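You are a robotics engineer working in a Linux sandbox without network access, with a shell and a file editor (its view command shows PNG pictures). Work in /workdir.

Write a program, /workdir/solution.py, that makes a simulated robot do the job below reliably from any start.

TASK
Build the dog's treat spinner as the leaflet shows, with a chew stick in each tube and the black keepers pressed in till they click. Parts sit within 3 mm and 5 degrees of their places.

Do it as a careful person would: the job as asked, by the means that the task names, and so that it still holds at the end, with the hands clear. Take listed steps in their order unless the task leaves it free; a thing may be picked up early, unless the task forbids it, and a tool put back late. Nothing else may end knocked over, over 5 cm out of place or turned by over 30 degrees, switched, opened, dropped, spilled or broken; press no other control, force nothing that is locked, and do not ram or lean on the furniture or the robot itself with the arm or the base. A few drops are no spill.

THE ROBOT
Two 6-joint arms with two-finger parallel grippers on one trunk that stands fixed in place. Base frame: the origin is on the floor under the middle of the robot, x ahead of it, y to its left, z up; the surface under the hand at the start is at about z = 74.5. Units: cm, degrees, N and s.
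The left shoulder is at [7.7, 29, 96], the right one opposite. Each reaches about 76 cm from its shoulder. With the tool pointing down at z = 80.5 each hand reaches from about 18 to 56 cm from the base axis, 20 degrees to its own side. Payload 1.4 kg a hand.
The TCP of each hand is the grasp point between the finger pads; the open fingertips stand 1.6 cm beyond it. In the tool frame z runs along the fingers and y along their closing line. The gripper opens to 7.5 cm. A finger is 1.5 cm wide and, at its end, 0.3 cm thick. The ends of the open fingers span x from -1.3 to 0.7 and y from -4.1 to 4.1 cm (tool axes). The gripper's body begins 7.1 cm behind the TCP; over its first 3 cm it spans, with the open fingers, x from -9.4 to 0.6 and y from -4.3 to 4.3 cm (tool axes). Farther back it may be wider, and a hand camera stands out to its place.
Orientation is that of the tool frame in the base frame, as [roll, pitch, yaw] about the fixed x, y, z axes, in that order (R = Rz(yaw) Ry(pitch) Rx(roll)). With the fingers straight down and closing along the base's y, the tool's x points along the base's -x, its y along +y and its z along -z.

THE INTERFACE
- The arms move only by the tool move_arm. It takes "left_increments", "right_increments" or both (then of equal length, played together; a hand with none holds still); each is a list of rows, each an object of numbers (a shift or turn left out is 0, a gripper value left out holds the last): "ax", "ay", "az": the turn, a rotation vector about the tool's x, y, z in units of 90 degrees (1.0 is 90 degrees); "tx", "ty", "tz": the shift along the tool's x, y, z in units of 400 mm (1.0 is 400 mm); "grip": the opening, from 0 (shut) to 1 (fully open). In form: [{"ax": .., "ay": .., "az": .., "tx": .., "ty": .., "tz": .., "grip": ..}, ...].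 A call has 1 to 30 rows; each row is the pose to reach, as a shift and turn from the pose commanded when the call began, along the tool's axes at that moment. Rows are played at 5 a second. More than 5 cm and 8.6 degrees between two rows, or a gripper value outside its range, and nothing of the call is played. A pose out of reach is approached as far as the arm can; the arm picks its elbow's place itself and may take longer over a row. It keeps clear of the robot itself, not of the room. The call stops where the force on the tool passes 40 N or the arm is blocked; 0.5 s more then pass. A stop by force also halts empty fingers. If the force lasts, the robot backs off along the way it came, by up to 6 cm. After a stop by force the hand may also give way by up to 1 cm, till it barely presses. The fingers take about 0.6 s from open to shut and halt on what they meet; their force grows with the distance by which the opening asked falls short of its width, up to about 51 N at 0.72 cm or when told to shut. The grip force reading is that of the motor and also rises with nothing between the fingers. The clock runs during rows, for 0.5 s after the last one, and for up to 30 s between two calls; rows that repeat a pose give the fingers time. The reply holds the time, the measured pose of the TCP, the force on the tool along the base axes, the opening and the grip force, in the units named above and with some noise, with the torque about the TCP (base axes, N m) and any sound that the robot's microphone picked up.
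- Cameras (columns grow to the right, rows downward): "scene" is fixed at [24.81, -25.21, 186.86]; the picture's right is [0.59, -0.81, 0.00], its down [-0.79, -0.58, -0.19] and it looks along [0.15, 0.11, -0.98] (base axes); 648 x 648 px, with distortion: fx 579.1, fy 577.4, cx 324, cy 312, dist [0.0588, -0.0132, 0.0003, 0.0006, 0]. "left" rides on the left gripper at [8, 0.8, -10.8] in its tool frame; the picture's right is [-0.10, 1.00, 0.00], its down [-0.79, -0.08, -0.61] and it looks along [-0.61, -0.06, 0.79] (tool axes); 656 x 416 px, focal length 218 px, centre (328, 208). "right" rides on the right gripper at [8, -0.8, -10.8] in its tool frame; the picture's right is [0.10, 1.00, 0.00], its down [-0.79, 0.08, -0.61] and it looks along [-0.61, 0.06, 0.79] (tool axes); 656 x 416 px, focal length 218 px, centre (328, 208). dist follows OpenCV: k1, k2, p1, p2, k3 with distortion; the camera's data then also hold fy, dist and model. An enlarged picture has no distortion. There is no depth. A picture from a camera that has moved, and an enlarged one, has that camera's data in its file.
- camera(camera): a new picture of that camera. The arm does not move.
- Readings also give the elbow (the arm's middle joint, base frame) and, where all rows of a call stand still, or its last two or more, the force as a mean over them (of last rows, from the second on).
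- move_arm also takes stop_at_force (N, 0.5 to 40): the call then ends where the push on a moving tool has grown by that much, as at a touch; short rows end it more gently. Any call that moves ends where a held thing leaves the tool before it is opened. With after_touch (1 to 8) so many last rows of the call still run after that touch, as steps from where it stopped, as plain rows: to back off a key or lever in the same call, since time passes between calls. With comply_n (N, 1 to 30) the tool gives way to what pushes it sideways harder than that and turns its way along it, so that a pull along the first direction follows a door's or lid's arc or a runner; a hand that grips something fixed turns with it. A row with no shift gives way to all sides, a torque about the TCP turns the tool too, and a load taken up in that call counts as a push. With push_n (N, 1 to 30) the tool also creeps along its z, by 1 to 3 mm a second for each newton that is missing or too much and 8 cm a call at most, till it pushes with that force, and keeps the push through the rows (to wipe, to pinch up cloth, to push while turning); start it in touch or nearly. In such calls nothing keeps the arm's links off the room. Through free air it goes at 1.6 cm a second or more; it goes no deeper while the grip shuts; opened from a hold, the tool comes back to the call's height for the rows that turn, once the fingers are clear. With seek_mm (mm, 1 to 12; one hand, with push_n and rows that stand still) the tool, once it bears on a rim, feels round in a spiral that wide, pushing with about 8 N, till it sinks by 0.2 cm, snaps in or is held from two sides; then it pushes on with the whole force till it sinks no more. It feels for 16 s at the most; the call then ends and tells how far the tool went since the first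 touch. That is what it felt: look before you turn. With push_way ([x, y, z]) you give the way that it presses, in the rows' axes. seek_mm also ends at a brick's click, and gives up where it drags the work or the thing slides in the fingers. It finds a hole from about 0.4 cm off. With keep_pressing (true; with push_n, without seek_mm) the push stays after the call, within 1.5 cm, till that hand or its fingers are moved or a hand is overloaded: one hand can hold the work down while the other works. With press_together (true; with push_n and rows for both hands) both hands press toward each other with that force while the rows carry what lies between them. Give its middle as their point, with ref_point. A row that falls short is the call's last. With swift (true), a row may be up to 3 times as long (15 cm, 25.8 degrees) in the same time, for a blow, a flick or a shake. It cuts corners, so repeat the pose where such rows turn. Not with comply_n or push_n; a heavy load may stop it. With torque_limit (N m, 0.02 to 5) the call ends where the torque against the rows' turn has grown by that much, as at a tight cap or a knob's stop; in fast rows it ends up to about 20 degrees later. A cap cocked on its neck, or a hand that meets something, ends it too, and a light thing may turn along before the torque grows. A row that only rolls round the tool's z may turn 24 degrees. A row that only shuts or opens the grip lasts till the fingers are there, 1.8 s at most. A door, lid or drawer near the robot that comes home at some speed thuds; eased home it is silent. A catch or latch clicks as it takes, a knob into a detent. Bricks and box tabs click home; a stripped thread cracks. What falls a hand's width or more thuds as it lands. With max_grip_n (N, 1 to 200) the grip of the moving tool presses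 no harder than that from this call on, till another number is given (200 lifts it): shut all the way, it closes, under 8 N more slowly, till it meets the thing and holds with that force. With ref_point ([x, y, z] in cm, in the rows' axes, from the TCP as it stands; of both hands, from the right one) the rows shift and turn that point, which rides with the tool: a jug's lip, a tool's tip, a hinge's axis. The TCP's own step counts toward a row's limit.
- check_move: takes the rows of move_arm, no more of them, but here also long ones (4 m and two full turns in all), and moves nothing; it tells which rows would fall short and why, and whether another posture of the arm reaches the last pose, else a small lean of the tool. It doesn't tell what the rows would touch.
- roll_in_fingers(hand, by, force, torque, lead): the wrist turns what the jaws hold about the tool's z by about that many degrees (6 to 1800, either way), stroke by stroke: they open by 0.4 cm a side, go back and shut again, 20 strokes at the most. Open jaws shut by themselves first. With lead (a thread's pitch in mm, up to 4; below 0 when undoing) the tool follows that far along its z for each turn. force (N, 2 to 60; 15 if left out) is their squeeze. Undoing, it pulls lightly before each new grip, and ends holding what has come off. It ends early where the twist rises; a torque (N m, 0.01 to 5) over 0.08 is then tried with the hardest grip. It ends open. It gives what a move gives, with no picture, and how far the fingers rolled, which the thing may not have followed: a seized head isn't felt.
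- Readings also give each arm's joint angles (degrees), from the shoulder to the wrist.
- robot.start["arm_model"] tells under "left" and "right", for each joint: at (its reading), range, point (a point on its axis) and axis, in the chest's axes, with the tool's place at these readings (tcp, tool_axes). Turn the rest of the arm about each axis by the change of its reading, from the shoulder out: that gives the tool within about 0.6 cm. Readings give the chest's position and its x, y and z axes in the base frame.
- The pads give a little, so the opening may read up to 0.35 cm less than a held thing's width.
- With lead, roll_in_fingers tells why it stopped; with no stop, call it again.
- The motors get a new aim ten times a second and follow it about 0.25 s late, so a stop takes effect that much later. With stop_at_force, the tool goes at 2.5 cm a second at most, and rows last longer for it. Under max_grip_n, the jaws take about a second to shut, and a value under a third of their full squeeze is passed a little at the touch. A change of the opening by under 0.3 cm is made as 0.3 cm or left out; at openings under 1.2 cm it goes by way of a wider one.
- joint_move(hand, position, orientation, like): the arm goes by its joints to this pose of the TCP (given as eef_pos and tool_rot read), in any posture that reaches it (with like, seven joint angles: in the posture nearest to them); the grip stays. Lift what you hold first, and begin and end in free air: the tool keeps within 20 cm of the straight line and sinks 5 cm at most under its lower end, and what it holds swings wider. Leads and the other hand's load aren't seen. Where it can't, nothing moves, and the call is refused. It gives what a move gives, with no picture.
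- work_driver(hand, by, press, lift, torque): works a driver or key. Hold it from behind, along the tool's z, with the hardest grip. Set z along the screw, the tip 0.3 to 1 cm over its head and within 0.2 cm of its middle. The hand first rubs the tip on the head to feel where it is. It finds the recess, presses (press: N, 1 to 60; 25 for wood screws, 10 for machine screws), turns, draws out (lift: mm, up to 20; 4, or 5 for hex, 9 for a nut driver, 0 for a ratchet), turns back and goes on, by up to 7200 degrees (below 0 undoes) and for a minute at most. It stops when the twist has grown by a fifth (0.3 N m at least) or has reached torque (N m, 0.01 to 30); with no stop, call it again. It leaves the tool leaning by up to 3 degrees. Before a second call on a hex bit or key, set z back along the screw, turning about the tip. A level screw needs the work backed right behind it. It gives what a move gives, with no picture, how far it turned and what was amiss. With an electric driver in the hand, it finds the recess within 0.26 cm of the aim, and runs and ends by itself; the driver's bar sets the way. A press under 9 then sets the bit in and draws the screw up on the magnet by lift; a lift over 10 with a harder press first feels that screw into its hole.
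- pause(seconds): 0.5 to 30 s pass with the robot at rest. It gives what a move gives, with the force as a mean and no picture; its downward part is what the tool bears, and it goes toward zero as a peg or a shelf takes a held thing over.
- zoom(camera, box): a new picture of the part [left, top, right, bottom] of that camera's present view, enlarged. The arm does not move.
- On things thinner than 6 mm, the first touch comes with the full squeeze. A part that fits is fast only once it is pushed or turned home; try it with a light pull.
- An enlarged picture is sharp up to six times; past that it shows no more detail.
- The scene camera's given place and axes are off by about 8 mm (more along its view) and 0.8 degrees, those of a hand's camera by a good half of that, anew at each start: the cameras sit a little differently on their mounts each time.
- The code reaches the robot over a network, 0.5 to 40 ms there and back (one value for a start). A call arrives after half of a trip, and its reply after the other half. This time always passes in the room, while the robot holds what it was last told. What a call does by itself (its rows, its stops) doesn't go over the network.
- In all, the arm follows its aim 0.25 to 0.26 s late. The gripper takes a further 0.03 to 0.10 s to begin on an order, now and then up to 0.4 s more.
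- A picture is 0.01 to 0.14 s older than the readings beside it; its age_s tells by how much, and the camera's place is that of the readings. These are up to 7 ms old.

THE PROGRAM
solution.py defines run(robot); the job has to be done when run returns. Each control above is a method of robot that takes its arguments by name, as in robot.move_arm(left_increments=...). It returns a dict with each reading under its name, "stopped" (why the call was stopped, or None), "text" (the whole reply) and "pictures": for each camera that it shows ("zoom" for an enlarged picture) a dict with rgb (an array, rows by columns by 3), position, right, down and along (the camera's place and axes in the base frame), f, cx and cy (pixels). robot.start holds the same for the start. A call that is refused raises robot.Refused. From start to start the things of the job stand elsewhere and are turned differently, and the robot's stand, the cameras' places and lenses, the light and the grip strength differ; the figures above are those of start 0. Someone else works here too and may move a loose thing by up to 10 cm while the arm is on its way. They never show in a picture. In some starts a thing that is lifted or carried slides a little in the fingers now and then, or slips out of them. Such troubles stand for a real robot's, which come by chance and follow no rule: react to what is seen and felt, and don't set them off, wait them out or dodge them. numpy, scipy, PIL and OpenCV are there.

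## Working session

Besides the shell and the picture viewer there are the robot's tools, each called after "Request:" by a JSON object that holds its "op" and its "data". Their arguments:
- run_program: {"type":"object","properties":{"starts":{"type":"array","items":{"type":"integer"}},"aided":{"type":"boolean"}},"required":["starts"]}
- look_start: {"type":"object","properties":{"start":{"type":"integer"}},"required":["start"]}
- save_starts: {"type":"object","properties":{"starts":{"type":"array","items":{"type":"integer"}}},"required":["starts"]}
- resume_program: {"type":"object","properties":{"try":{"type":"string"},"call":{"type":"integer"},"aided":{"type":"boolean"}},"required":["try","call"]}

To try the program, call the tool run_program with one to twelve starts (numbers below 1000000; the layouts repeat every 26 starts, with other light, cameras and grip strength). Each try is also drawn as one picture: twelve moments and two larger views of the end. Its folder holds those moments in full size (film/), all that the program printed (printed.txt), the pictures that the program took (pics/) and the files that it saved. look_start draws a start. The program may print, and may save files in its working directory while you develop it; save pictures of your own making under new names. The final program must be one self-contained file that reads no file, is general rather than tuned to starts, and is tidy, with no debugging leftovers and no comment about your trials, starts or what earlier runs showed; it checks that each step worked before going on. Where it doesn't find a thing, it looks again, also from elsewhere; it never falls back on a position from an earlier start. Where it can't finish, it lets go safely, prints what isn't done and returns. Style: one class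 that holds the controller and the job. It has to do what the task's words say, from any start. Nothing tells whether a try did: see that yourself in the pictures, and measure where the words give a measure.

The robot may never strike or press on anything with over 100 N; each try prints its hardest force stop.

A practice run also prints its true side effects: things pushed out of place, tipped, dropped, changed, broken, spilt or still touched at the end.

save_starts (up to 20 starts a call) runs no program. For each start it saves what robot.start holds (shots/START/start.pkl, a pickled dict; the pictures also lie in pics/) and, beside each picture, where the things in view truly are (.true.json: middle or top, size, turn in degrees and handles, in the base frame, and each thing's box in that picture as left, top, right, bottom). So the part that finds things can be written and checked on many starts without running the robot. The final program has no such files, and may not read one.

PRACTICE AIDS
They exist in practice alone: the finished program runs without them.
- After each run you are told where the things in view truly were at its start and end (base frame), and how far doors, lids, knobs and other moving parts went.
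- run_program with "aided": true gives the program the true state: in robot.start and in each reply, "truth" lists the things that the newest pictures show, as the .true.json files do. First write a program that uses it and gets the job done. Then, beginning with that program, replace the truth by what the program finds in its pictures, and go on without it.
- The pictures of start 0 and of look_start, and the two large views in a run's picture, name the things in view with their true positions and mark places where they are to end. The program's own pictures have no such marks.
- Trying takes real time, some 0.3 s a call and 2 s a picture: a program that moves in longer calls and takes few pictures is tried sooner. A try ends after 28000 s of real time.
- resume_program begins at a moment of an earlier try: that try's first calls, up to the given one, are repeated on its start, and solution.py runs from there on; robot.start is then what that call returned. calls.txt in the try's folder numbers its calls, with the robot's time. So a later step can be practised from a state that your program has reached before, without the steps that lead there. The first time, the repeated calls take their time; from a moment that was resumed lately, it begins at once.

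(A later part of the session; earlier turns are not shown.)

```bash
cd /workdir && cat src/40_robot.py src/50_see.py
```

```text
# ---------------------------------------------------------------- the job

class SpinnerBuilder:
    """Drives the two arms and their cameras through the whole assembly."""

    GRIP_FORCE = {"post": 200, "keeper": 200, "tube": 30, "stick": 20}
    PLAY = np.r_[[0.12] * 3, [0.3 * DEG] * 3]

    def __init__(self, robot):
        self.robot = robot
        self.rng = np.random.default_rng(0)
        self.board = Record(kind="board", shape=SHAPES["board"], T=np.eye(4))
        self.base = Record(kind="base", shape=SHAPES["base"], T=np.eye(4))
        self.parts = []
        self.seats = {kind: seats(kind) for kind in ("post", "tube", "keeper", "stick")}
        self.arms = [Record(name=name, first=7 + 18 * k, held=None, hold=None, mat=np.full(3, 110.0)) for k, name in enumerate(SIDE)]
        self.read(robot.start)
        for arm in self.arms:
            arm.mount = inverse(arm.reading) @ camera_pose(robot.start["pictures"][arm.name])
            arm.command, arm.command_doubt = arm.reading, spread(0.03, 0.05)
        # A Kalman filter holds where the board lies (x, y, z, yaw), where the base lies on it (x, y, yaw) and,
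        # for each arm, the errors of its joint readings, the error of its camera's mount and its present play.
        per_arm = np.r_[np.array([1, 1, 2, 1.5, 1.8, 2.2]) * DEG, [0.4] * 3, [0.5 * DEG] * 3, self.PLAY]
        self.state = np.r_[ARM_LENGTH, 0, TABLE_HEIGHT - TABLE_TOP, np.zeros(40)]
        self.cov = np.diag(np.r_[1.5, 1.5, 0.5, 1.5 * DEG, 0.1, 0.1, 0.3 * DEG, per_arm, per_arm] ** 2)

    # ------------------------------------------------------------ where the arms are

    def read(self, reply):
        self.reply = reply
        for arm in self.arms:
            R = Rotation.from_euler("xyz", reply[arm.name + "_tool_rot"], degrees=True).as_matrix()
            arm.reading = pose(R, reply[arm.name + "_eef_pos"])
            arm.opening = reply[arm.name + "_gripper_width"]
            arm.force = np.array(reply[arm.name + "_force"])
            arm.q = solve_arm(arm.name, arm.reading)[0]
            if arm.held:
                arm.held.T = self.tool(arm) @ arm.hold

    def stand(self, state=None):
        """Pose of the robot's base frame."""
        state = self.state if state is None else state
        return inverse(pose(rot(2, state[3]), state[:3]))

    @staticmethod
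    def base_pose(state):
        return pose(rot(2, state[6]), (state[4], state[5], 0))

    def unsettle(self, shifts):
        """Allow for the base, and a little for the board, having been pushed by about that many cm."""
        self.cov[:7, :7] += np.diag((shifts * np.array([0.2, 0.2, 0, 0.3 * DEG, 1, 1, 4 * DEG])) ** 2)

    def things(self, ignored=None):
        return [thing for thing in [self.board, self.base] + self.parts if thing is not ignored]

    def tool(self, arm, q=None, state=None):
        """True pose of the tool when the joints read q."""
        state = self.state if state is None else state
        errors, _, play = state[arm.first:arm.first + 18].reshape(3, 6)
        T = arm_frames(arm.name, (arm.q if q is None else q) + errors)[-1]
        return self.stand(state) @ T @ twist(play, -8 * Z)

    def mount(self, arm, state=None):
        state = self.state if state is None else state
        return twist(state[arm.first + 6:arm.first + 12], arm.mount[:3, 3]) @ arm.mount

    def camera(self, arm, state=None):
        return self.tool(arm, state=state) @ self.mount(arm, state)

    def joints_for(self, arm, T):
        """Joint readings that put the tool truly at T, and their margin in degrees."""
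        errors, _, play = self.state[arm.first:arm.first + 18].reshape(3, 6)
        q, margin = solve_arm(arm.name, inverse(self.stand()) @ T @ inverse(twist(play, -8 * Z)))
        return q - errors, np.minimum(margin, joint_margin(q - errors))

    def loosen(self, arm, distance):
        """The farther an arm goes, the less is known of its play."""
        keep, k = np.exp(-0.02 - distance / 20), np.arange(arm.first + 12, arm.first + 18)
        self.state[k] *= keep
        self.cov[k] *= keep
        self.cov[:, k] *= keep
        self.cov[k, k] += (1 - keep ** 2) * self.PLAY ** 2

    # ------------------------------------------------------------ moving

    def drive(self, arm, joints, opening=None, in_touch=False, **options):
        """Play a list of joint readings as rows. Returns whether all of them ran."""
        poses = arm_frames(arm.name, np.array(joints))[-1]
        for first in range(0, len(poses), 30):
            chunk, rows, before = poses[first:first + 30], [], arm.reading
            for D in inverse(arm.command) @ chunk:
                values = np.r_[Rotation.from_matrix(D[:3, :3]).as_rotvec() / (90 * DEG), D[:3, 3] / 40]
                rows.append(dict(zip(("ax", "ay", "az", "tx", "ty", "tz"), values.tolist())))
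            if opening is not None:
                rows[0]["grip"] = float(np.clip(opening / FULL_OPENING, 0, 1))
            self.read(self.robot.move_arm(**{arm.name + "_increments": rows}, **options))
            self.loosen(arm, np.dot(apart(arm.reading, before), (1, 20)))
            if self.reply["stopped"]:
                arm.command, arm.command_doubt = arm.reading, spread(0.5, 1.0)
                return False
            self.follow_command(arm, chunk[-1], in_touch)
        return True

    @staticmethod
    def follow_command(arm, command, in_touch):
        """Keep track of the pose that rows start from; in free air the readings scatter around it."""
        carry, way = np.eye(6), command[:3, 3] - arm.command[:3, 3]
        carry[:3, 3:] = np.cross(way, np.eye(3))
        doubt = carry @ arm.command_doubt @ carry.T + spread(0.01, 0.02)
        gain = doubt @ np.linalg.inv(doubt + spread(0.08, 0.25) * (1 + np.linalg.norm(way) / 5)) * (not in_touch)
        arm.command = twist(gain @ difference(arm.reading, command), command[:3, 3]) @ command
        arm.command_doubt = doubt - gain @ doubt

    def grip(self, arm, opening, **options):
        rows = [{"grip": float(np.clip(opening / FULL_OPENING, 0, 1))}] * 2
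        self.read(self.robot.move_arm(**{arm.name + "_increments": rows}, **options))

    def slide(self, arm, T, step=1.5, **options):
        """Move the tool to T in a straight line, step cm a row."""
        start = self.tool(arm, solve_arm(arm.name, arm.command)[0])
        v = difference(T, start)
        count = int(max(np.linalg.norm(v[:3]) / step, np.linalg.norm(v[3:]) / (4 * DEG))) + 1
        shares = np.r_[np.arange(1, count + 1) / (count + 0.25), 1]
        return self.drive(arm, self.joints_for(arm, twist(shares[:, None] * v, start[:3, 3]) @ start)[0], **options)

    def rows_between(self, arm, corners, step=3.5):
        """Joint readings along straight lines in joint space, spaced as rows may be."""
        rows = []
        for a, b in zip(corners, corners[1:]):
            T = arm_frames(arm.name, np.linspace(a, b, 13))[-1]
            moves = np.linalg.norm(np.diff(T[:, :3, 3], axis=0), axis=1)
            turns = np.linalg.norm(np.diff(T[:, :3, :3], axis=0), axis=(1, 2)) / np.sqrt(2) / DEG
            rows += list(np.linspace(a, b, int(12 * np.maximum(moves, turns / 2.1).max() / step) + 2)[1:])
        return np.array(rows)

    def room_along(self, arm, joints, obstacles, opening, horizon):
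        """Least room of the arm, the hand and what it holds at each of the joint readings."""
        T = self.tool(arm, joints)
        balls = hand_balls(round(opening, 1), 0)
        if arm.held:
            skin = apply(arm.hold, arm.held.shape.skin)
            balls = np.vstack([balls, np.c_[skin, np.full(len(skin), 0.1)]])
        links, radii = arm_balls(arm.name, joints)
        centres = np.concatenate([apply(T, balls[:, :3]), apply(self.stand(), links)], 1)
        return clearance(centres, np.r_[balls[:, 3], radii], obstacles, horizon).min(1)

    def route(self, arm, goal, opening):
        """A short, roomy way through joint space to the goal, or None."""
        obstacles, start, wanted = self.obstacles(arm.held), arm.q, 2.5
        at_ends = self.room_along(arm, np.array([start, goal]), obstacles, opening, wanted)
        ends = self.tool(arm, np.array([start, goal]))

        def raised(q, T):
            options = [[]]
            for height in (4, 8, 12, 17):
                above, margin = self.joints_for(arm, shift(height * Z) @ T)
                options += [[above]] * int(margin > 1) + [[q - height * DEG * np.array([0, 1.6, 0, 0, 0, 0])]]
            return options + [[q - np.array([0, 15, 25, 0, 0, 0]) * DEG], [q - np.array([0, 40, 0, 0, 0, 0]) * DEG]]

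        ways = [np.clip([start, *a, *b, goal], np.minimum(JOINT_LOW, start), np.maximum(JOINT_HIGH, start))
                for a in raised(start, ends[0]) for b in raised(goal, ends[1])]
        ways.sort(key=lambda way: np.linalg.norm(np.diff(way, axis=0) * (4, 4, 3, 2, 2, 1), axis=1).sum())
        best, least = None, -1.8
        for way in ways:
            joints = self.rows_between(arm, way, 1.2)
            gone = np.linalg.norm(self.tool(arm, joints)[:, None, :3, 3] - ends[:, :3, 3], axis=2)
            needed = (at_ends - 0.4 + 0.15 * gone).min(1).clip(max=wanted)
            room = self.room_along(arm, joints, obstacles, opening, wanted)
            spare = (room - needed).min()
            if spare > least and (room > np.minimum(needed, 0.3)).all():
                best, least = way, spare
                if spare > -0.01:
                    break
        return None if best is None else self.rows_between(arm, best)

    def travel(self, arm, goal, opening=None):
        """Go through free air to the joint readings goal, with the other arm out of the way."""
        if goal is not REST[arm.name]:
            self.rest(self.other(arm))
        rows = self.route(arm, goal, max(arm.opening, opening or 0))
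        return rows is not None and self.drive(arm, [*rows, goal], opening)

    def other(self, arm):
        return self.arms[arm is self.arms[0]]

    def rest(self, arm):
        if np.abs(arm.q - REST[arm.name]).max() > 5 * DEG:
            self.travel(arm, REST[arm.name])

    # ------------------------------------------------------------ seeing

    def enlarged(self, camera, local=None):
        """An enlarged picture around points given in the camera's frame, or else of its whole view."""
        lens = self.robot.start["pictures"][camera]
        size = np.array(lens["rgb"].shape[1::-1])
        middle = half = size / 2
        if local is not None:
            uv = (local[:, :2] / np.maximum(local[:, 2:], 1) * lens["f"] + (lens["cx"], lens["cy"])).clip(0, size)
            half = size / 2 * np.clip((np.ptp(uv, axis=0) / size).max(), 0.2, 0.5)
            middle = ((uv.min(0) + uv.max(0)) / 2).clip(half, size - half)
        corners = [round(float(v)) for v in (*(middle - half), *(middle + half))]
        return self.robot.zoom(camera=camera, box=corners)["pictures"]["zoom"]

    def hand_view(self, arm):
        """A wide picture from a hand's camera, with the hand itself masked."""
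        picture = self.enlarged(arm.name)
        arm.reading = camera_pose(picture) @ inverse(arm.mount)
        arm.q = solve_arm(arm.name, arm.reading)[0]
        blinds = [apply(inverse(self.mount(arm)), piece) for piece in hand_pieces(arm.opening)]
        return make_view(self.camera(arm), picture, blinds)

    def learn(self, model, view, thing, screens, least=0.5):
        """Fit a view, whose pose is model(state), to a thing of known pose, and tell the filter if it fits."""
        here = model(self.state)
        H = np.array([difference(model(self.state + step), here) for step in 1e-4 * np.eye(len(self.state))]).T / 1e-4
        doubt = H @ self.cov @ H.T
        gain = self.cov @ H.T @ np.linalg.inv(doubt)
        slack = max(0.3, 0.7 * np.sqrt(np.trace(doubt[:3, :3])))
        best = None
        for tries in (0, 500, 500, 1500):
            state, view.T = self.state, here
            for again in (False, True):
                seen, eye, v = sightings(thing, [view], screens), view.T[:3, 3], np.zeros(6)
                if tries and not again:
                    v = search_motion(seen, eye, doubt, slack, self.rng, tries, 8, 100)
                v, left = refine_motion(seen, eye, doubt, v, 0.2 if again else max(0.3, slack / 3))
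                state = state - gain @ v
                view.T = model(state)
            share = edge_share(sightings(thing, [view], screens))
            if share > least:
                best, least = (state, self.cov - gain @ (doubt - left) @ gain.T), share
            if least > (0.8 if tries or slack < 0.4 else 1):
                break
        if best:
            self.state, self.cov = best[0], (best[1] + best[1].T) / 2
        view.T = model(self.state)
        return least if best else 0.0

    def look(self, arm, *focuses):
        """A wide picture and one for each set of points, from a camera that is then located by the board."""
        view = self.hand_view(arm)
        for points in focuses:
            view.tiles.append(make_tile(self.enlarged(arm.name, apply(inverse(view.T), points)), view))
        view.fit = self.learn(lambda state: self.camera(arm, state), view, self.board, self.things()), self.see_base(arm, view)
        if arm.held:
            arm.held.T = self.tool(arm) @ arm.hold
        mat = colours_at(MAT_POINTS, view, self.things())
        if len(mat) > 150 and view.T[2, 3] > 25:
            arm.mat = np.median(mat, 0)
        view.mat = arm.mat
        return view

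    def see_base(self, arm, view):
        """Follow the base, which lies loose on the board, with all that is built on it."""
        share, cov = 0.0, self.cov.copy()
        for shifts in (0, 1.0):
            if not share and sum(len(s.points) for s in sightings(self.base, [view], self.things())) > 60:
                self.unsettle(shifts)
                share = self.learn(lambda state: self.base.T @ inverse(self.base_pose(state)) @ self.camera(arm, state),
                                   view, self.base, self.things(), 0.65)
        if not share:
            self.cov = cov
        view.T, moved = self.camera(arm), self.base_pose(self.state) @ inverse(self.base.T)
        for thing in [self.base, *itertools.chain(*self.seats.values()), *(part for part in self.parts if part.seat)]:
            thing.T = moved @ thing.T
        return share

    def see_fingertips(self, arm):
        """Learn from the open fingertips' outline how the camera sits on the hand."""
        tips = Record(shape=fingertip_shape(), T=np.eye(4))
        view = make_view(self.mount(arm), self.enlarged(arm.name, apply(inverse(self.mount(arm)), 1.3 * tips.shape.corners)))
        return self.learn(lambda state: self.mount(arm, state), view, tips, [])

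    def viewpoint(self, arm, target, eye):
        """Joint readings, clear of everything, that bring the camera near eye with target in view beside the fingers."""
        obstacles, best = self.obstacles(arm.held), arm.q
        for scatter in (70, 30, 14, 7, 3):
            q = best + scatter * DEG * self.rng.normal(size=(6000, 6))
            q = np.vstack([best, q[joint_margin(q) > 4]])
            C = self.tool(arm, q) @ self.mount(arm)
            sight = unit(apply(inverse(C), [target])[:, 0])
            cost = (np.linalg.norm(C[:, :3, 3] - eye, axis=1) / 5 + (sight[:, 0] / 0.45) ** 2
                    + ((np.arctan2(-sight[:, 1], sight[:, 2]) / DEG - 24) / 6) ** 2 + 0.5 * np.linalg.norm(q - arm.q, axis=1))
            top = np.argsort(cost)[:30]
            best = q[top[np.argmin(cost[top] - 20 * self.room_along(arm, q[top], obstacles, FULL_OPENING, 4.0))]]
        return best

    def look_from(self, target, offset, radius, arm=None):
        """Look at the region within radius of target from about target + offset, by default with the nearer arm."""
        eye = np.add(target, offset)
        arm = arm or self.arms[int(apply(inverse(self.stand()), [eye])[0, 1] < 0)]
        self.travel(arm, self.viewpoint(arm, target, eye))
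        return self.look(arm, target + box(radius, radius, min(radius, 3)))

    def find_board(self):
        """Search the table for the work board, with the scene camera or else with either hand's."""
        grid = np.array(list(itertools.product(np.arange(-21, 22, 1.5), np.arange(-24, 25, 1.5), [0], [0], [0],
                                               np.arange(-20, 21, 2.5) * DEG)))
        for arm in [None] + self.arms:
            if arm:
                self.travel(arm, self.viewpoint(arm, np.zeros(3), np.array([-15, 8 * SIDE[arm.name], 45])))
                view, doubt = self.hand_view(arm), spread(1.0, 2.5)
            else:
                picture = self.enlarged("scene")
                view, doubt = make_view(self.stand() @ camera_pose(picture), picture), spread(1.2, 0.8)
            seen, fits = sightings(self.board, [view], []) + sightings(self.base, [view], []), []
            merit = np.concatenate([edge_match(seen, twist(some, np.zeros(3)), 1.2, 150) for some in np.array_split(grid, 8)])
            for _ in range(6):
                v = grid[np.argmax(merit)]
                merit[np.linalg.norm((grid - v) * (1, 1, 0, 0, 0, 30), axis=1) < 4] = 0
                guess = Record(shape=self.board.shape, T=twist(v, np.zeros(3)))
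                fits.append((fit_pose(guess, [view], [], doubt, 1.2, self.rng), guess.T))
            share, T = max(fits, key=lambda fit: fit[0])
            if share > 0.45:
                T = inverse(self.stand()) @ T
                self.state[[0, 1, 3]] = T[0, 3], T[1, 3], np.arctan2(T[1, 0], T[0, 0])
                return True
        return False
```

```bash
cd /workdir && cat src/60_find.py src/70_plan.py src/80_act.py
```

```text
    # ------------------------------------------------------------ finding parts

    def judge(self, part, views, cov, slack, search=True):
        """Fit a part to the views. Returns how well (0 to 1) its edges, its colour and the room for it then agree."""
        others = self.things(part)
        share = fit_pose(part, views, others, cov, slack, self.rng if search else None)
        return share * min(0.3 + 0.8 * colour_share(part, views, others), 1) * np.clip(1 - 1.5 * overlap(part, others), 0, 1)

    def best_alike(self, part, views, merit):
        """Try the poses that look much like the part's present one, and keep the best."""
        start = best = part.T
        for turn in look_alikes(part.kind):
            part.T = start @ turn
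            other = self.judge(part, views, spread(0.3, 8), 0.4, False)
            if other > merit:
                best, merit = part.T, other
        part.T = best
        return self.judge(part, views, spread(0.3, 5), 0.2, False)

    def missing(self):
        """Kinds and colours of the parts whose places are not known."""
        wanted = collections.Counter((kind, colour) for kind in KIT for colour in KIT[kind])
        return wanted - collections.Counter((part.kind, part.colour) for part in self.parts)

    def spot_parts(self, views, low, high):
        """Add the missing parts that the views show between the corners low and high (x, y)."""
        low, high = np.r_[np.subtract(low, 7), -1.6], np.r_[np.add(high, 7), 16]
        wanted = list(self.missing())
        layers = evidence(views, low, high, [colour for _, colour in wanted], self.things())
        for (kind, colour), layer in zip(wanted, layers[EDGE_BINS:]):
            doubtful, tried = [], 0
            for score, T in likely_poses(kind, layers[:EDGE_BINS], layer, low):
                part = Record(kind=kind, colour=colour, shape=SHAPES[kind], T=T, seat=None, failed=[])
                if overlap(part, self.parts) > 0.3:
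                    continue
                part.views = sorted(views, key=lambda view: np.linalg.norm(view.T[:3, 3] - T[:3, 3]))[:4]
                part.merit = self.judge(part, part.views, spread(0.4, (9, 9, 5)), 0.5)
                if part.merit > 0.35:
                    part.merit = self.best_alike(part, part.views, part.merit)
                self.note(kind, colour, round(score, 2), T[:3, 3].round(1), round(part.merit, 2), part.T[:3, 3].round(2), part.T[2, :3].round(2))
                (self.parts if part.merit > 0.72 else doubtful).append(part)
                if len(doubtful) > 12 or not self.missing()[kind, colour]:
                    break
            for part in sorted(doubtful, key=lambda part: -part.merit)[:6]:
                if self.missing()[kind, colour] and part.merit > 0.3:
                    part.merit = self.judge(part, part.views, spread(0.2, 4), 0.3)
                    if part.merit > 0.5:
                        self.parts.append(part)

    def note(self, *words):
        pass

    # ------------------------------------------------------------ planning

    def obstacles(self, ignored=None):
        """The table, the things on it, the leaflet, the robot's own plate and the room beyond the table's end."""
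        blocks = [box(200, 200, (-2, TABLE_TOP))]
        blocks += [apply(thing.T, block) for thing in self.things(ignored) for block in thing.shape.blocks]
        blocks += [np.vstack([box((17.5, 45), 30, (-1, 0)), box((31, 45), 30, (29, 30))]),
                   apply(self.stand(), box((-10, 16.5), 43, (85, 89.5))), box((-90, 0), (64, 120), (0, 15))]
        return [column(block) for block in blocks]

    def hand_costs(self, arm, T, width, ways, obstacles, gap=FINGER_GAP, least_margin=3.0, least_room=0.0):
        """How awkward tool poses are (inf: impossible), judged by reach, also ways off them, and by room."""
        cost = np.full(len(T), np.inf)
        k = np.flatnonzero(apply(T, [(8.6, 0, -12), (-9.4, 0, -5), (-4.4, 0, -16.6)])[..., 2].min(1) > TABLE_TOP)
        k = k[T[k, 2, 2] < 0.1]
        q, margin = self.joints_for(arm, T[k])
        for way in ways:
            keep = margin > least_margin
            k, q = k[keep], q[keep]
            margin = np.minimum(margin[keep], self.joints_for(arm, shift(way) @ T[k])[1] + 1.5)
        keep = margin > least_margin
        k, q, margin = k[keep], q[keep], margin[keep]
        for w in np.unique(width[k]):
            same = width[k] == w
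            balls = hand_balls(round(float(w), 1), gap)
            links, radii = arm_balls(arm.name, q[same])
            room = np.minimum(clearance(apply(np.float32(T[k[same]]), balls[:, :3]), balls[:, 3], obstacles),
                              clearance(apply(self.stand(), links), radii, obstacles))
            tight = 0.7 * (np.exp(-room.clip(-1) / 0.25) - np.exp(-4)).sum(1)
            cost[k[same]] = np.where(room.min(1) > least_room, tight + 3 * np.exp(-margin[same] / 4), np.inf)
        return cost

    def place_costs(self, spot, holds, obstacles, arms=None, **limits):
        """Cost of having a part at a place, for each arm (rows) and each way to hold it (columns)."""
        T = shift(spot.proud * Z) @ spot.T @ holds.T
        ways = [spot.way] + [spot.way * Z] * bool(spot.way[0])
        level = np.abs(T[:, 2, 1]) < 0.6
        cost = np.full((len(arms or self.arms), len(T)), np.inf)
        for row, arm in zip(cost, arms or self.arms):
            row[level] = self.hand_costs(arm, T[level], holds.width[level], ways, obstacles, **limits)
        return cost + spot.cost

    def stations(self, part, obstacles):
        """Free places where a part can wait for another grasp: the racks' holes and level ground."""
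        reach = {"post": 4.5, "keeper": 2.2, "tube": 2.4, "stick": 4.0}[part.kind]
        grid = np.array([(x, y, z) for z, half_x, half_y in ((0, 15.5, 39), (BASE_TOP, 6.5, 11.5))
                         for x in np.arange(-half_x + 1, min(half_x, 10), 1.0) for y in np.arange(-half_y, half_y, 1.0)])
        low, beside_holes = grid[:, 2] == 0, np.abs(grid[:, 0]) - 1.4
        grid[~low] = apply(self.base.T, grid[~low])
        room = clearance(grid[:, None] + 0.3 * Z, 0, [o for o in obstacles if o.high[2] > BASE_TOP + 0.1], 9.0).min(1)
        room[low] = clearance(grid[low, None], 0, obstacles[2:], 9.0).min(1)
        if part.kind != "post":
            room[~low] = np.minimum(room[~low], beside_holes[~low])
        from_robot = apply(inverse(self.stand()), grid)
        merit = np.minimum(room, reach + 3) - 0.1 * np.abs(from_robot[:, 0] - 40) - 0.02 * np.abs(from_robot[:, 1])
        merit[room < 2.6] = -np.inf
        rests = {"post": [(rot(0, 90 * DEG), 0.9, 0)], "keeper": [(rot(0, 90 * DEG), 0.9, 0)],
                 "tube": [(np.eye(3), 4.75, 0), (rot(1, 90 * DEG), 1.9, 1)], "stick": [(rot(1, 90 * DEG), 1.0, 3)]}
        found = []
        for _ in range(10):
            k = np.argmax(merit)
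            if merit[k] == -np.inf:
                break
            merit[np.linalg.norm((grid - grid[k]) * (1, 1, 3), axis=1) < 9] = -np.inf
            for R, height, cost in rests[part.kind]:
                yaws = np.arange(0, 180, 45) if R[2, 2] > 0.5 else np.arange(0, 360, 30 if R[2, 1] > 0.5 else 45)
                T = pose(rot(2, yaws * DEG) @ R, grid[k] + height * Z)
                around = [o for o in obstacles if o.high[2] > grid[k, 2] + 0.1]
                free = clearance(apply(T, part.shape.skin * 1.0) * (1, 1, 0), 0, around).min(1) > 0.6
                found += [place(one, cost, proud=0.08) for one in T[free]]
        holes, height, depth = {"post": (POST_RACK, 4.6, 1.6), "keeper": (KEEPER_RACK, 0.2, 1.0),
                                "tube": ([], 0, 0), "stick": (CUPS, 4.8, 2.0)}[part.kind]
        others = obstacles[len(self.board.shape.blocks) + 1:]
        for hole in holes:
            T = shift(hole + height * Z)
            if clearance(apply(T[None], part.shape.skin), 0, others).min() > 0.4:
                found.append(place(T, 1.0, depth, 0.3, (0, 0, depth + 1.8)))
        return found

    def plan(self, part, seat, thorough=True):
        """The cheapest chain of grasps that brings a part to its seat.

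        Returns the first arm and grasp, the chain's cost, and all places with what it costs to go on from them.
        """
        obstacles, holds, step = self.obstacles(part), grasps(part.kind), 4.0
        here = self.place_costs(place(part.T, way=(0, 0, 3.5)), holds, obstacles) + holds.cost + step
        for arm, T in part.failed:
            alike = np.abs(part.T @ holds.T - T)[:, :3] * (3, 3, 3, 1)
            here[int(arm is self.arms[1])] += 4 * np.exp(-alike.max((1, 2)))
        if not np.isfinite(here).any():
            return None
        mirror = cKDTree(holds.T.reshape(-1, 16)).query((HALF_TURN @ holds.T).reshape(-1, 16))[1]

        def costs(spot):
            cost = self.place_costs(spot, holds, obstacles)
            return np.float32(self.either_way(part.kind, cost, mirror))

        places, onward = [seat], costs(seat)
        values = np.zeros(1)
        if thorough and (here + onward).min() > 2 * step + 1:
            waits = self.stations(part, obstacles)
            table, direct = np.array([costs(spot) for spot in waits]).reshape(len(waits), *onward.shape), onward
            own = np.array([spot.cost for spot in waits])
            for _ in range(3):
                values = (table + onward + holds.cost).min((1, 2), initial=np.inf) + step - own
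                onward = np.minimum(direct, (table + values[:, None, None]).min(0, initial=np.inf))
            places, values = places + waits, np.r_[0, values]
        total = here + onward
        row, k = np.unravel_index(np.argmin(total), total.shape)
        if not np.isfinite(total[row, k]):
            return None
        return Record(part=part, seat=seat, arm=self.arms[row], grasp=holds.T[k], width=holds.width[k],
                      cost=total[row, k], places=places, values=values)

    @staticmethod
    def either_way(kind, cost, mirror):
        """Costs of a place when the part may arrive in any of the turns that look alike."""
        if kind == "stick":
            lines = len(grasp_lines(kind))
            return np.tile(np.minimum(cost, cost[:, mirror]).reshape(len(cost), lines, -1).min(1), lines)
        return np.minimum(cost, cost[:, mirror])

    def choose_place(self, arm, plan):
        """The best of the plan's places for the part as it now sits in the hand, and its pose there."""
        part, obstacles = arm.held, self.obstacles(arm.held)
        turns = pose(rot(2, np.arange(0, 360, 7.5 if part.kind == "stick" else 180) * DEG))
        holds = Record(T=turns @ inverse(arm.hold), width=np.full(len(turns), plan.width))
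        best, least = None, np.inf
        for k in np.argsort(plan.values):
            if plan.values[k] >= least:
                break
            spot = plan.places[k]
            cost = self.place_costs(spot, holds, obstacles, [arm], least_margin=1.0, least_room=-0.25)[0]
            if cost.min() + plan.values[k] < least:
                best, least = (spot, spot.T @ turns[np.argmin(cost)]), cost.min() + plan.values[k]
        return best

    # ------------------------------------------------------------ handling parts

    def around(self, part, T=None, margin=1.5):
        return apply(part.T if T is None else T, box(*(np.abs(part.shape.corners).max(0) + margin)))

    def track(self, part, view):
        """Follow a loose part in a new view. Returns whether it is still about where it was."""
        start = part.T
        for cov, slack, search in ((spread((0.2, 0.2, 0.05), (1, 1, 3)), 0.25, False), (spread(0.5, 8), 0.6, True)):
            part.T = start
            merit = self.judge(part, [view], cov, slack, search)
            self.note("track", part.kind, round(merit, 2), difference(part.T, start) * [1, 1, 1, 57, 57, 57])
            if merit > 0.55:
                return True
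        part.T = start
        return False

    def see_hold(self, arm, *focuses):
        """Look at how the held part sits in the fingers. Returns whether it is there."""
        part = arm.held
        view = self.look(arm, self.around(part), *focuses)
        T, best, least = self.tool(arm), None, 0.4
        for shifts, turns, rng in (((0.15, 0.05, 0.15), (1, 3, 1), None), ((0.8, 0.1, 0.8), (3, 15, 3), self.rng)):
            part.T = T @ arm.hold
            share = fit_pose(part, [view], self.things(), spread(shifts, turns, T[:3, :3]), 2 * shifts[0], rng)
            self.note("hold", np.array(view.fit), round(share, 2), difference(inverse(T) @ part.T, arm.hold) * [1, 1, 1, 57, 57, 57])
            if share > least:
                best, least = inverse(T) @ part.T, share
            if share > 0.65:
                break
        if best is not None:
            arm.hold = best
        part.T = T @ arm.hold
        return best is not None

    def roomy_gap(self, arm, T, width, part):
        """How far each finger may stand off a part at the tool pose T."""
        obstacles = self.obstacles(part)
        for gap in (1.0, 0.7, 0.45):
            balls = hand_balls(round(float(width), 1), gap + 0.15)
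            if clearance(apply(T[None], balls[:, :3]), balls[:, 3], obstacles).min() > 0:
                return gap
        return FINGER_GAP

    def pick(self, plan):
        """Grasp the plan's part and lift it. Returns whether it is then held."""
        arm, part = plan.arm, plan.part
        T = part.T @ plan.grasp
        above = shift(3.5 * unit(Z - T[2, 1] * T[:3, 1]))
        part.failed.append((arm, T))
        if not self.travel(arm, self.joints_for(arm, above @ T)[0], min(plan.width + 4, FULL_OPENING)):
            return False
        if not self.track(part, self.look(arm, self.around(part))):
            self.lose(part)
            return False
        T = part.T @ plan.grasp
        self.grip(arm, plan.width + 2 * self.roomy_gap(arm, T, plan.width, part))
        self.slide(arm, above @ T)
        self.slide(arm, T, stop_at_force=25)
        self.grip(arm, 0, max_grip_n=self.GRIP_FORCE[part.kind])
        if abs(arm.opening + 0.15 - plan.width) < 0.45:
            arm.held, arm.hold = part, inverse(plan.grasp)
        else:
            self.grip(arm, plan.width + 1)
        self.slide(arm, above @ T)
        if arm.held and self.see_hold(arm):
            part.failed.pop()
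            return True
        return False

    def lose(self, part):
        self.note("LOST", part.kind)
        raise SystemExit

    def put(self, plan):
        """Bring the held part to the best of the plan's places and let go there."""
        arm, part = plan.arm, plan.part
        spot, goal = self.choose_place(arm, plan)
        self.note("put", spot.seat, goal[:3, 3], goal[:3, 2])

        turn = inverse(spot.T) @ goal

        def tool_at(offset):
            return shift(offset) @ spot.T @ turn @ inverse(arm.hold)

        if not self.travel(arm, self.joints_for(arm, tool_at(spot.way))[0]):
            return False
        self.see_hold(arm)
        if spot.way[0]:
            self.slide(arm, tool_at(spot.way * Z))
        self.insert(arm, spot, goal, tool_at)
        self.see_hold(arm)
        self.note("in", difference(part.T, goal) * [1, 1, 1, 57, 57, 57])
        T = self.tool(arm)
        self.slide(arm, T, in_touch=True)
        self.grip(arm, plan.width + 2 * self.roomy_gap(arm, T, plan.width, part))
        arm.held = None
        self.slide(arm, shift(3.5 * Z) @ T)
        self.track(part, self.look(arm, self.around(part)))
        self.note("rests", difference(part.T, goal) * [1, 1, 1, 57, 57, 57])
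        if spot.seat:
            part.seat, spot.part = spot, part
        return True

    def insert(self, arm, spot, goal, tool_at):
        near = (max(spot.entry, spot.proud) + 0.4) * Z
        for _ in range(2):
            self.slide(arm, tool_at(near))
            self.see_hold(arm)
        self.slide(arm, tool_at(near))
        self.slide(arm, tool_at((spot.proud - 0.3 * bool(spot.entry)) * Z), 0.3, in_touch=True)
```

```bash
cd /workdir && cat src/dev.py tools/build.py tools/core.py tools/pics.py
```

```text
import pickle, time, traceback
np.set_printoptions(precision=2, suppress=True, linewidth=200, legacy='1.25')
_mt = make_tile
def make_tile(picture, view):
    t = _mt(picture, view); t.picture = picture; return t
class Spy:
    def __init__(s, robot, b=None): s.r = robot; s.start = robot.start; s.Refused = robot.Refused; s.n = 0; s.truth = None
    def __getattr__(s, name):
        def f(**k):
            s.n += 1; r = getattr(s.r, name)(**k)
            if 'truth' in r and r['truth']: s.truth = r['truth']
            return r
        return f
class Dev(SpinnerBuilder):
    data = []; out = open('log.txt', 'w', buffering=1)
    def note(self, *w): print(self.robot.n, *w, file=self.out)
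    def extra(self):
        r = self.reply; return [r['stopped'] or ''] + [l for l in r['text'].splitlines() if not l.startswith(('left', 'right', 'time', 'chest'))]
    def drive(self, arm, joints, opening=None, in_touch=False, **o):
        ok = super().drive(arm, joints, opening, in_touch, **o)
        self.note('  drive', arm.name[0], len(joints), 't%.0f' % self.reply['time'], self.tool(arm)[:3, 3], 'err', difference(arm.reading, arm_frames(arm.name, np.array(joints[-1]))[-1]) * [1, 1, 1, 57, 57, 57], 'F', arm.force, *self.extra())
        if in_touch: self.data.append((arm.name, np.array(joints[-1]), arm.q.copy(), arm.force, self.reply[arm.name + '_torque'])); pickle.dump(self.data, open('data.pkl', 'wb'))
        return ok
    def grip(self, arm, opening, **o):
        super().grip(arm, opening, **o); self.note('  grip', opening, arm.opening, self.reply[arm.name + '_grasp_force'], 'F', arm.force, *self.extra())
    def insert(self, arm, spot, goal, tool_at):
        part = arm.held
        if spot.seat and part.kind == 'post' and spot is not self.seats['post'][1]:
            for _ in range(2):
                self.slide(arm, tool_at(2 * Z)); self.see_hold(arm)
            for off in [(0, 0), (.12, 0), (-.12, 0), (0, .12), (0, -.12), (.2, .2), (-.2, -.2)]:
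                o = np.r_[off, 0]; res = []
                for method in ('plain', 'helix'):
                    self.slide(arm, tool_at(o + 2 * Z)); t0 = self.reply['time']
                    if method == 'plain': self.slide(arm, tool_at(o + 0.6 * Z), 0.15, in_touch=True)
                    if method == 'helix':
                        s = np.linspace(0, 1, 30); r = np.interp(s, [0, .1, .3, .85, 1], [0, 0, .2, .35, 0]); a = np.arange(30) * 1.05
                        self.drive(arm, self.joints_for(arm, tool_at(o + np.c_[r * np.cos(a), r * np.sin(a), np.interp(s, [0, .15, .85, 1], [1.9, 1.4, .9, .6])]))[0], in_touch=True)
                    if method == 'seek':
                        self.read(self.robot.move_arm(**{arm.name + '_increments': [{}] * 2}, push_n=8, seek_mm=4, push_way=(-self.tool(arm)[2, :3]).tolist()))
                        self.note('  seek', arm.force, *self.extra()); arm.command, arm.command_doubt = arm.reading, spread(0.5, 1.0)
                    tip = apply(part.T, [-6.2 * Z])[0] - spot.T[:3, 3] + 6.2 * Z
                    res += [method, tip, 'F%.0f' % arm.force[2], 't%.0f' % (self.reply['time'] - t0)]
                    self.slide(arm, shift((2.3 - tip[2]) * Z) @ self.tool(arm), 0.5); self.see_hold(arm)
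                self.note('TRY', off, *res, self.state[4:7])
        super().insert(arm, spot, goal, tool_at)
        if spot.seat and part.kind == 'keeper':
            for d in np.arange(0.25, 4.1, 0.25):
                ok = self.slide(arm, tool_at(-d * Z), 0.3, in_touch=True)
                self.note('PRESS', d, difference(part.T, goal) * [1, 1, 1, 57, 57, 57], arm.force, *self.extra())
                if not ok or 'click' in self.reply['text']: self.note({k: v for k, v in self.reply.items() if k[:4] not in ('left', 'righ', 'text', 'trut', 'ches')}); break
def run(robot):
    b = Dev(Spy(robot))
    try:
        for arm in b.arms:
            b.drive(arm, b.rows_between(arm, [arm.q, REST[arm.name]]))
        b.find_board(); views = []
        for k, y in enumerate(range(48, -49, -12)):
            views.append(b.look_from(np.array([-4, y, 1.]), (6 * (-1) ** k, 0, 38), 15))
            if y in (24, -24): b.see_fingertips(b.arms[y < 0])
        pickle.dump((b.state, b.cov, [(v.T, v.blinds, [t.picture for t in v.tiles]) for v in views]), open('survey.pkl', 'wb'))
        b.spot_parts(views, (-21, -58), (18, 56))
        for kind in KIT:
            for k, seat in list(enumerate(b.seats[kind]))[::-1]:
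                for _ in range(4):
                    if seat.part: break
                    plans = [b.plan(p, seat) for p in b.parts if p.kind == kind and not p.seat and p.colour == KIT[kind][k]]
                    plan = min([p for p in plans if p], key=lambda p: p.cost); T = plan.part.T @ plan.grasp
                    b.note('PLAN', kind, k, plan.arm.name, round(plan.cost, 1), plan.width, plan.part.T[:3, 3], 'z', T[:3, 2], 'x', T[:3, 0], apply(plan.grasp, [PAD_POINT]))
                    if not (b.pick(plan) and b.put(plan)): raise SystemExit
    except BaseException:
        b.note(traceback.format_exc())
import glob,sys
def source(extra=()):
    return ''.join(open(f).read() for f in sorted(glob.glob('/workdir/src/[0-9]*.py'))+[f'/workdir/src/{e}.py' for e in extra])
if __name__=='__main__':
    s=source(sys.argv[1:]); compile(s,'solution.py','exec'); open('/workdir/solution.py','w').write(s); print(len(s.splitlines()),'lines')
import os
os.environ['OPENBLAS_NUM_THREADS']='1'
import glob,sys
sys.path.insert(0,'/workdir/tools')
from u import *
import build
open('/workdir/tmp/sol.py','w').write(build.source()); sys.path.insert(0,'/workdir/tmp')
from sol import *
def draw(tile,seen,motion=np.eye(4),edges=True,col=(255,0,255),im=None):
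    if im is None:
        im=(255*(tile.rgb/255).clip(0,1)**0.75).astype(np.uint8).copy(); im[tile.free==0]//=2
        if edges: im[tile.pixels[:,1],tile.pixels[:,0]]=(0,255,255)
    for s in seen:
        if s.tile is tile:
            for q in project(tile,apply(inverse(tile.view.T)@motion,s.points)): cv2.circle(im,tuple(int(v*16) for v in q.clip(-999,9999)),20,col,-1,cv2.LINE_AA,4)
    return im
def tool(h,r): return pose(Rotation.from_euler('xyz',r[h+'_tool_rot'],degrees=True).as_matrix(),r[h+'_eef_pos'])

KIND={'forked post':'post','axle keeper':'keeper','treat tube':'tube','chew stick':'stick'}
class Fake:
    def __init__(s,n): s.start=start(n%26)
def load_survey(run):
    n=int(run.split('start')[1]); st,cov,V=pickle.load(open(f'/workdir/runs/{run}/survey.pkl','rb'))
    b=SpinnerBuilder(Fake(n)); b.state=st if len(st)==43 else np.insert(st,4,[0,0,0]); views=[]
    for T,bl,pics in V:
        v=make_view(T,pics[0],bl); v.tiles+=[make_tile(p,v) for p in pics[1:]]; v.mat=np.median(colours_at(MAT_POINTS,v,b.things()),0); views.append(v)
    return b,views,n%26
def truth(n):
    c=np.r_[centre(n),75.3]
    return [(KIND[t['name']],np.array(t['centre'])-c,t['tilt']) for t in things(n) if t['name'] in KIND]
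def crops(b,p,views=None,size=220,zoomonly=False):
    out=[]
    for s in sightings(p,views or p.views,b.things()):
        if zoomonly and s.tile is s.tile.view.tiles[0]: continue
        uv=project(s.tile,apply(inverse(s.tile.view.T),s.points)); c=(uv.min(0)+uv.max(0))/2; r=np.ptp(uv,axis=0).max()*.7+4; k=size/2/r
        M=np.array([[k,0,size/2-k*c[0]],[0,k,size/2-k*c[1]]]); im=cv2.warpAffine(draw(s.tile,[],edges=False),M,(size,size))
        for q in (s.tile.edges@M[:,:2].T+M[:,2]).round().astype(int):
            if 0<=q.min() and q.max()<size: im[q[1],q[0]]=(0,255,255)
        for q in uv@M[:,:2].T+M[:,2]: cv2.circle(im,tuple(int(v*16) for v in q),14,(255,0,255),-1,cv2.LINE_AA,4)
        out.append(im)
    return out
import sys,glob,cv2,re
sys.path.insert(0,'/workdir/tools')
from mont import mont
def picfile(run,call):
    z=[int(l.split()[0]) for l in open(f'/workdir/runs/{run}/calls.txt') if 'zoom' in l and l.split()[0].isdigit()]
    f=sorted(glob.glob(f'/workdir/runs/{run}/pics/*zoom*.png'),key=lambda s:int(s.split('/')[-1].split('_')[0]))
    return f[z.index(call)]
if __name__=='__main__':
    ims=[]
    for c in sys.argv[2:]:
        i=cv2.imread(picfile(sys.argv[1],int(c))); cv2.putText(i,c,(3,18),0,0.6,(0,255,0),2); ims.append(i)
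    cv2.imwrite('/workdir/tmp/a.png',mont(ims,3,520))
```

```bash
cd /workdir && grep -v "  drive\|  grip\| hold " runs/012_start0/log.txt | tail -32; echo; tail -25 runs/012_start0/log.txt | cut -c1-200
```

```text
102 TRY (0, -0.12) plain [0.19 0.05 0.82] F0 t3 helix [ 0.21 -0.13  0.93] F0 t6 [-0.02 -0.02 -0.  ]
112 TRY (0.2, 0.2) plain [0.75 0.05 1.35] F8 t3 helix [0.29 0.08 0.71] F-1 t6 [-0.03 -0.02 -0.  ]
122 TRY (-0.2, -0.2) plain [ 0.26 -0.13  1.18] F1 t3 helix [ 0.24 -0.04  1.12] F1 t7 [-0.03 -0.03 -0.  ]
132 in [ 0.14 -0.04  0.14  0.   -0.73 -0.23]
137 track post 0.85 [-0.08 -0.02 -0.05 -0.15 -0.07  0.19]
137 rests [ 0.14 -0.03  0.08 -0.11 -1.04 -0.14]
137 PLAN post 2 left 5.8 4.0 [ 0.73 28.91  0.86] z [ 0.02 -0.18 -0.98] x [-0.07 -0.98  0.17] [[0.  0.4 5.4]]
141 track post 0.9 [ 0.   -0.01  0.05  0.14  0.07 -0.04]
148 put True [-0.05 -3.13  6.8 ] [0. 0. 1.]
167 TRY (0, 0) plain [ 0.04 -0.34  1.48] F4 t3 helix [-0.26 -0.01  0.69] F-0 t6 [-0.03 -0.03 -0.  ]
177 TRY (0.12, 0) plain [ 0.15 -0.31  1.38] F4 t3 helix [ 0.31 -0.41  1.43] F4 t6 [-0.03 -0.03 -0.  ]
187 TRY (-0.12, 0) plain [-0.3  -0.12  1.19] F3 t3 helix [-0.3   0.01  0.64] F1 t6 [-0.03 -0.03 -0.  ]
197 TRY (0, 0.12) plain [-0.23 -0.05  1.2 ] F5 t3 helix [ 0.34 -0.23  1.5 ] F2 t6 [-0.03 -0.03 -0.  ]
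207 TRY (0, -0.12) plain [ 0.22 -0.43  1.39] F4 t3 helix [ 0.16 -0.43  1.42] F4 t6 [-0.03 -0.03 -0.  ]
217 TRY (0.2, 0.2) plain [ 0.4  -0.1   1.37] F5 t3 helix [ 0.56 -0.02  1.42] F3 t6 [-0.03 -0.03 -0.  ]
227 TRY (-0.2, -0.2) plain [-0.03 -0.34  1.38] F3 t3 helix [ 0.01 -0.4   1.4 ] F3 t6 [-0.03 -0.03 -0.  ]
237 in [-0.02 -0.32  1.52 -0.38 -1.53 -1.56]
242 track post 0.0 [ 0.06 -0.07  0.    0.03 -0.02 -0.01]
242 track post 0.1 [-0.33  0.38 -0.41 -5.41 20.27  2.07]
242 rests [-0.02 -0.37  1.72 -0.57 -1.84 -1.67]
242 PLAN post 1 left 5.7 4.0 [ 3.04 39.89  0.9 ] z [ 0.6  -0.48 -0.64] x [-0.5   0.39 -0.77] [[0.  0.4 0. ]]
245 track post 0.91 [ 0.01 -0.07 -0.03  0.02 -0.16  0.03]
252 put True [-0.02  3.99  6.8 ] [0. 0. 1.]
265 in [ 0.18 24.94 -0.47  3.98 -0.62  0.37]
270 track post 0.08 [ 0.   -0.01 -0.   -1.18 -0.05 -0.18]
270 track post 0.38 [ 0.42 -0.09 -0.1  -5.24  5.51 -3.02]
270 rests [ 0.18 25.79 -0.68  7.42 -0.89  0.56]
270 Traceback (most recent call last):
  File "solution.py", line 1452, in run
    plan = min([p for p in plans if p], key=lambda p: p.cost); T = plan.part.T @ plan.grasp
ValueError: min() iterable argument is empty


252 hold [0.75 0.  ] 0.86 [ 0.2   0.01 -0.01 -0.41  0.81  0.05]
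252 put True [-0.02  3.99  6.8 ] [0. 0. 1.]
253   drive l 26 t346 [ 0.11 20.4  24.41] err [ 0.12 -0.3  -1.03  4.58 -0.44  0.34] F [ 1.1 -0.6  0.6] 
255 hold [0.69 0.  ] 0.91 [ 0.01  0.01 -0.    0.23  0.   -0.17]
256   drive l 16 t351 [-0.26  9.72  7.92] err [ 0.    1.1  -1.31  3.23 -0.09 -0.25] F [-3.7  6.2  6. ] 
258 hold [0.87 0.  ] 0.87 [-0.02  0.01 -0.01 -0.12 -0.51  0.04]
259   drive l 5 t353 [ 0.07 14.47  8.51] err [ 0.1   0.09 -0.91  1.94 -0.57 -0.34] F [ 3.8 -4.5 -1.5] 
261 hold [0.86 0.  ] 0.13 [ 0.06  0.   -0.04  0.01  0.46  0.13]
261 hold [0.86 0.  ] 0.65 [-0.69 -0.02 -0.66  0.54 -0.7  -0.24]
262   drive l 11 t356 [ 0.1  29.07  9.08] err [ 0.06  0.73 -0.26  4.07 -0.25  0.25] F [1.5 1.  0.2] 
263   drive l 9 t358 [ 0.12 29.14  6.84] err [ 0.04  0.9  -0.23  3.94 -0.15  0.32] F [-0.9 -1.   0.4] 
265 hold [0.93 0.  ] 0.39 [ 0.08 -0.01  0.1  -0.17  1.37  0.32]
265 hold [0.93 0.  ] 0.23 [ 0.57 -0.01  0.41  0.09 11.17  0.14]
265 in [ 0.18 24.94 -0.47  3.98 -0.62  0.37]
266   drive l 2 t360 [ 0.21 29.84  6.84] err [ 0.05  0.7  -0.06  3.16 -0.02  0.12] F [-3.1 -0.6  0.1] 
267   grip 6.0 6.0 0.0 F [ 1.6  0.5 -0.2] 
268   drive l 4 t362 [ 0.24 29.76 10.02] err [ 0.08  0.61 -0.38  3.53 -0.48  0.08] F [-0.3 -0.5 -0.4] 
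270 track post 0.08 [ 0.   -0.01 -0.   -1.18 -0.05 -0.18]
270 track post 0.38 [ 0.42 -0.09 -0.1  -5.24  5.51 -3.02]
270 rests [ 0.18 25.79 -0.68  7.42 -0.89  0.56]
270 Traceback (most recent call last):
  File "solution.py", line 1452, in run
    plan = min([p for p in plans if p], key=lambda p: p.cost); T = plan.part.T @ plan.grasp
ValueError: min() iterable argument is empty
```

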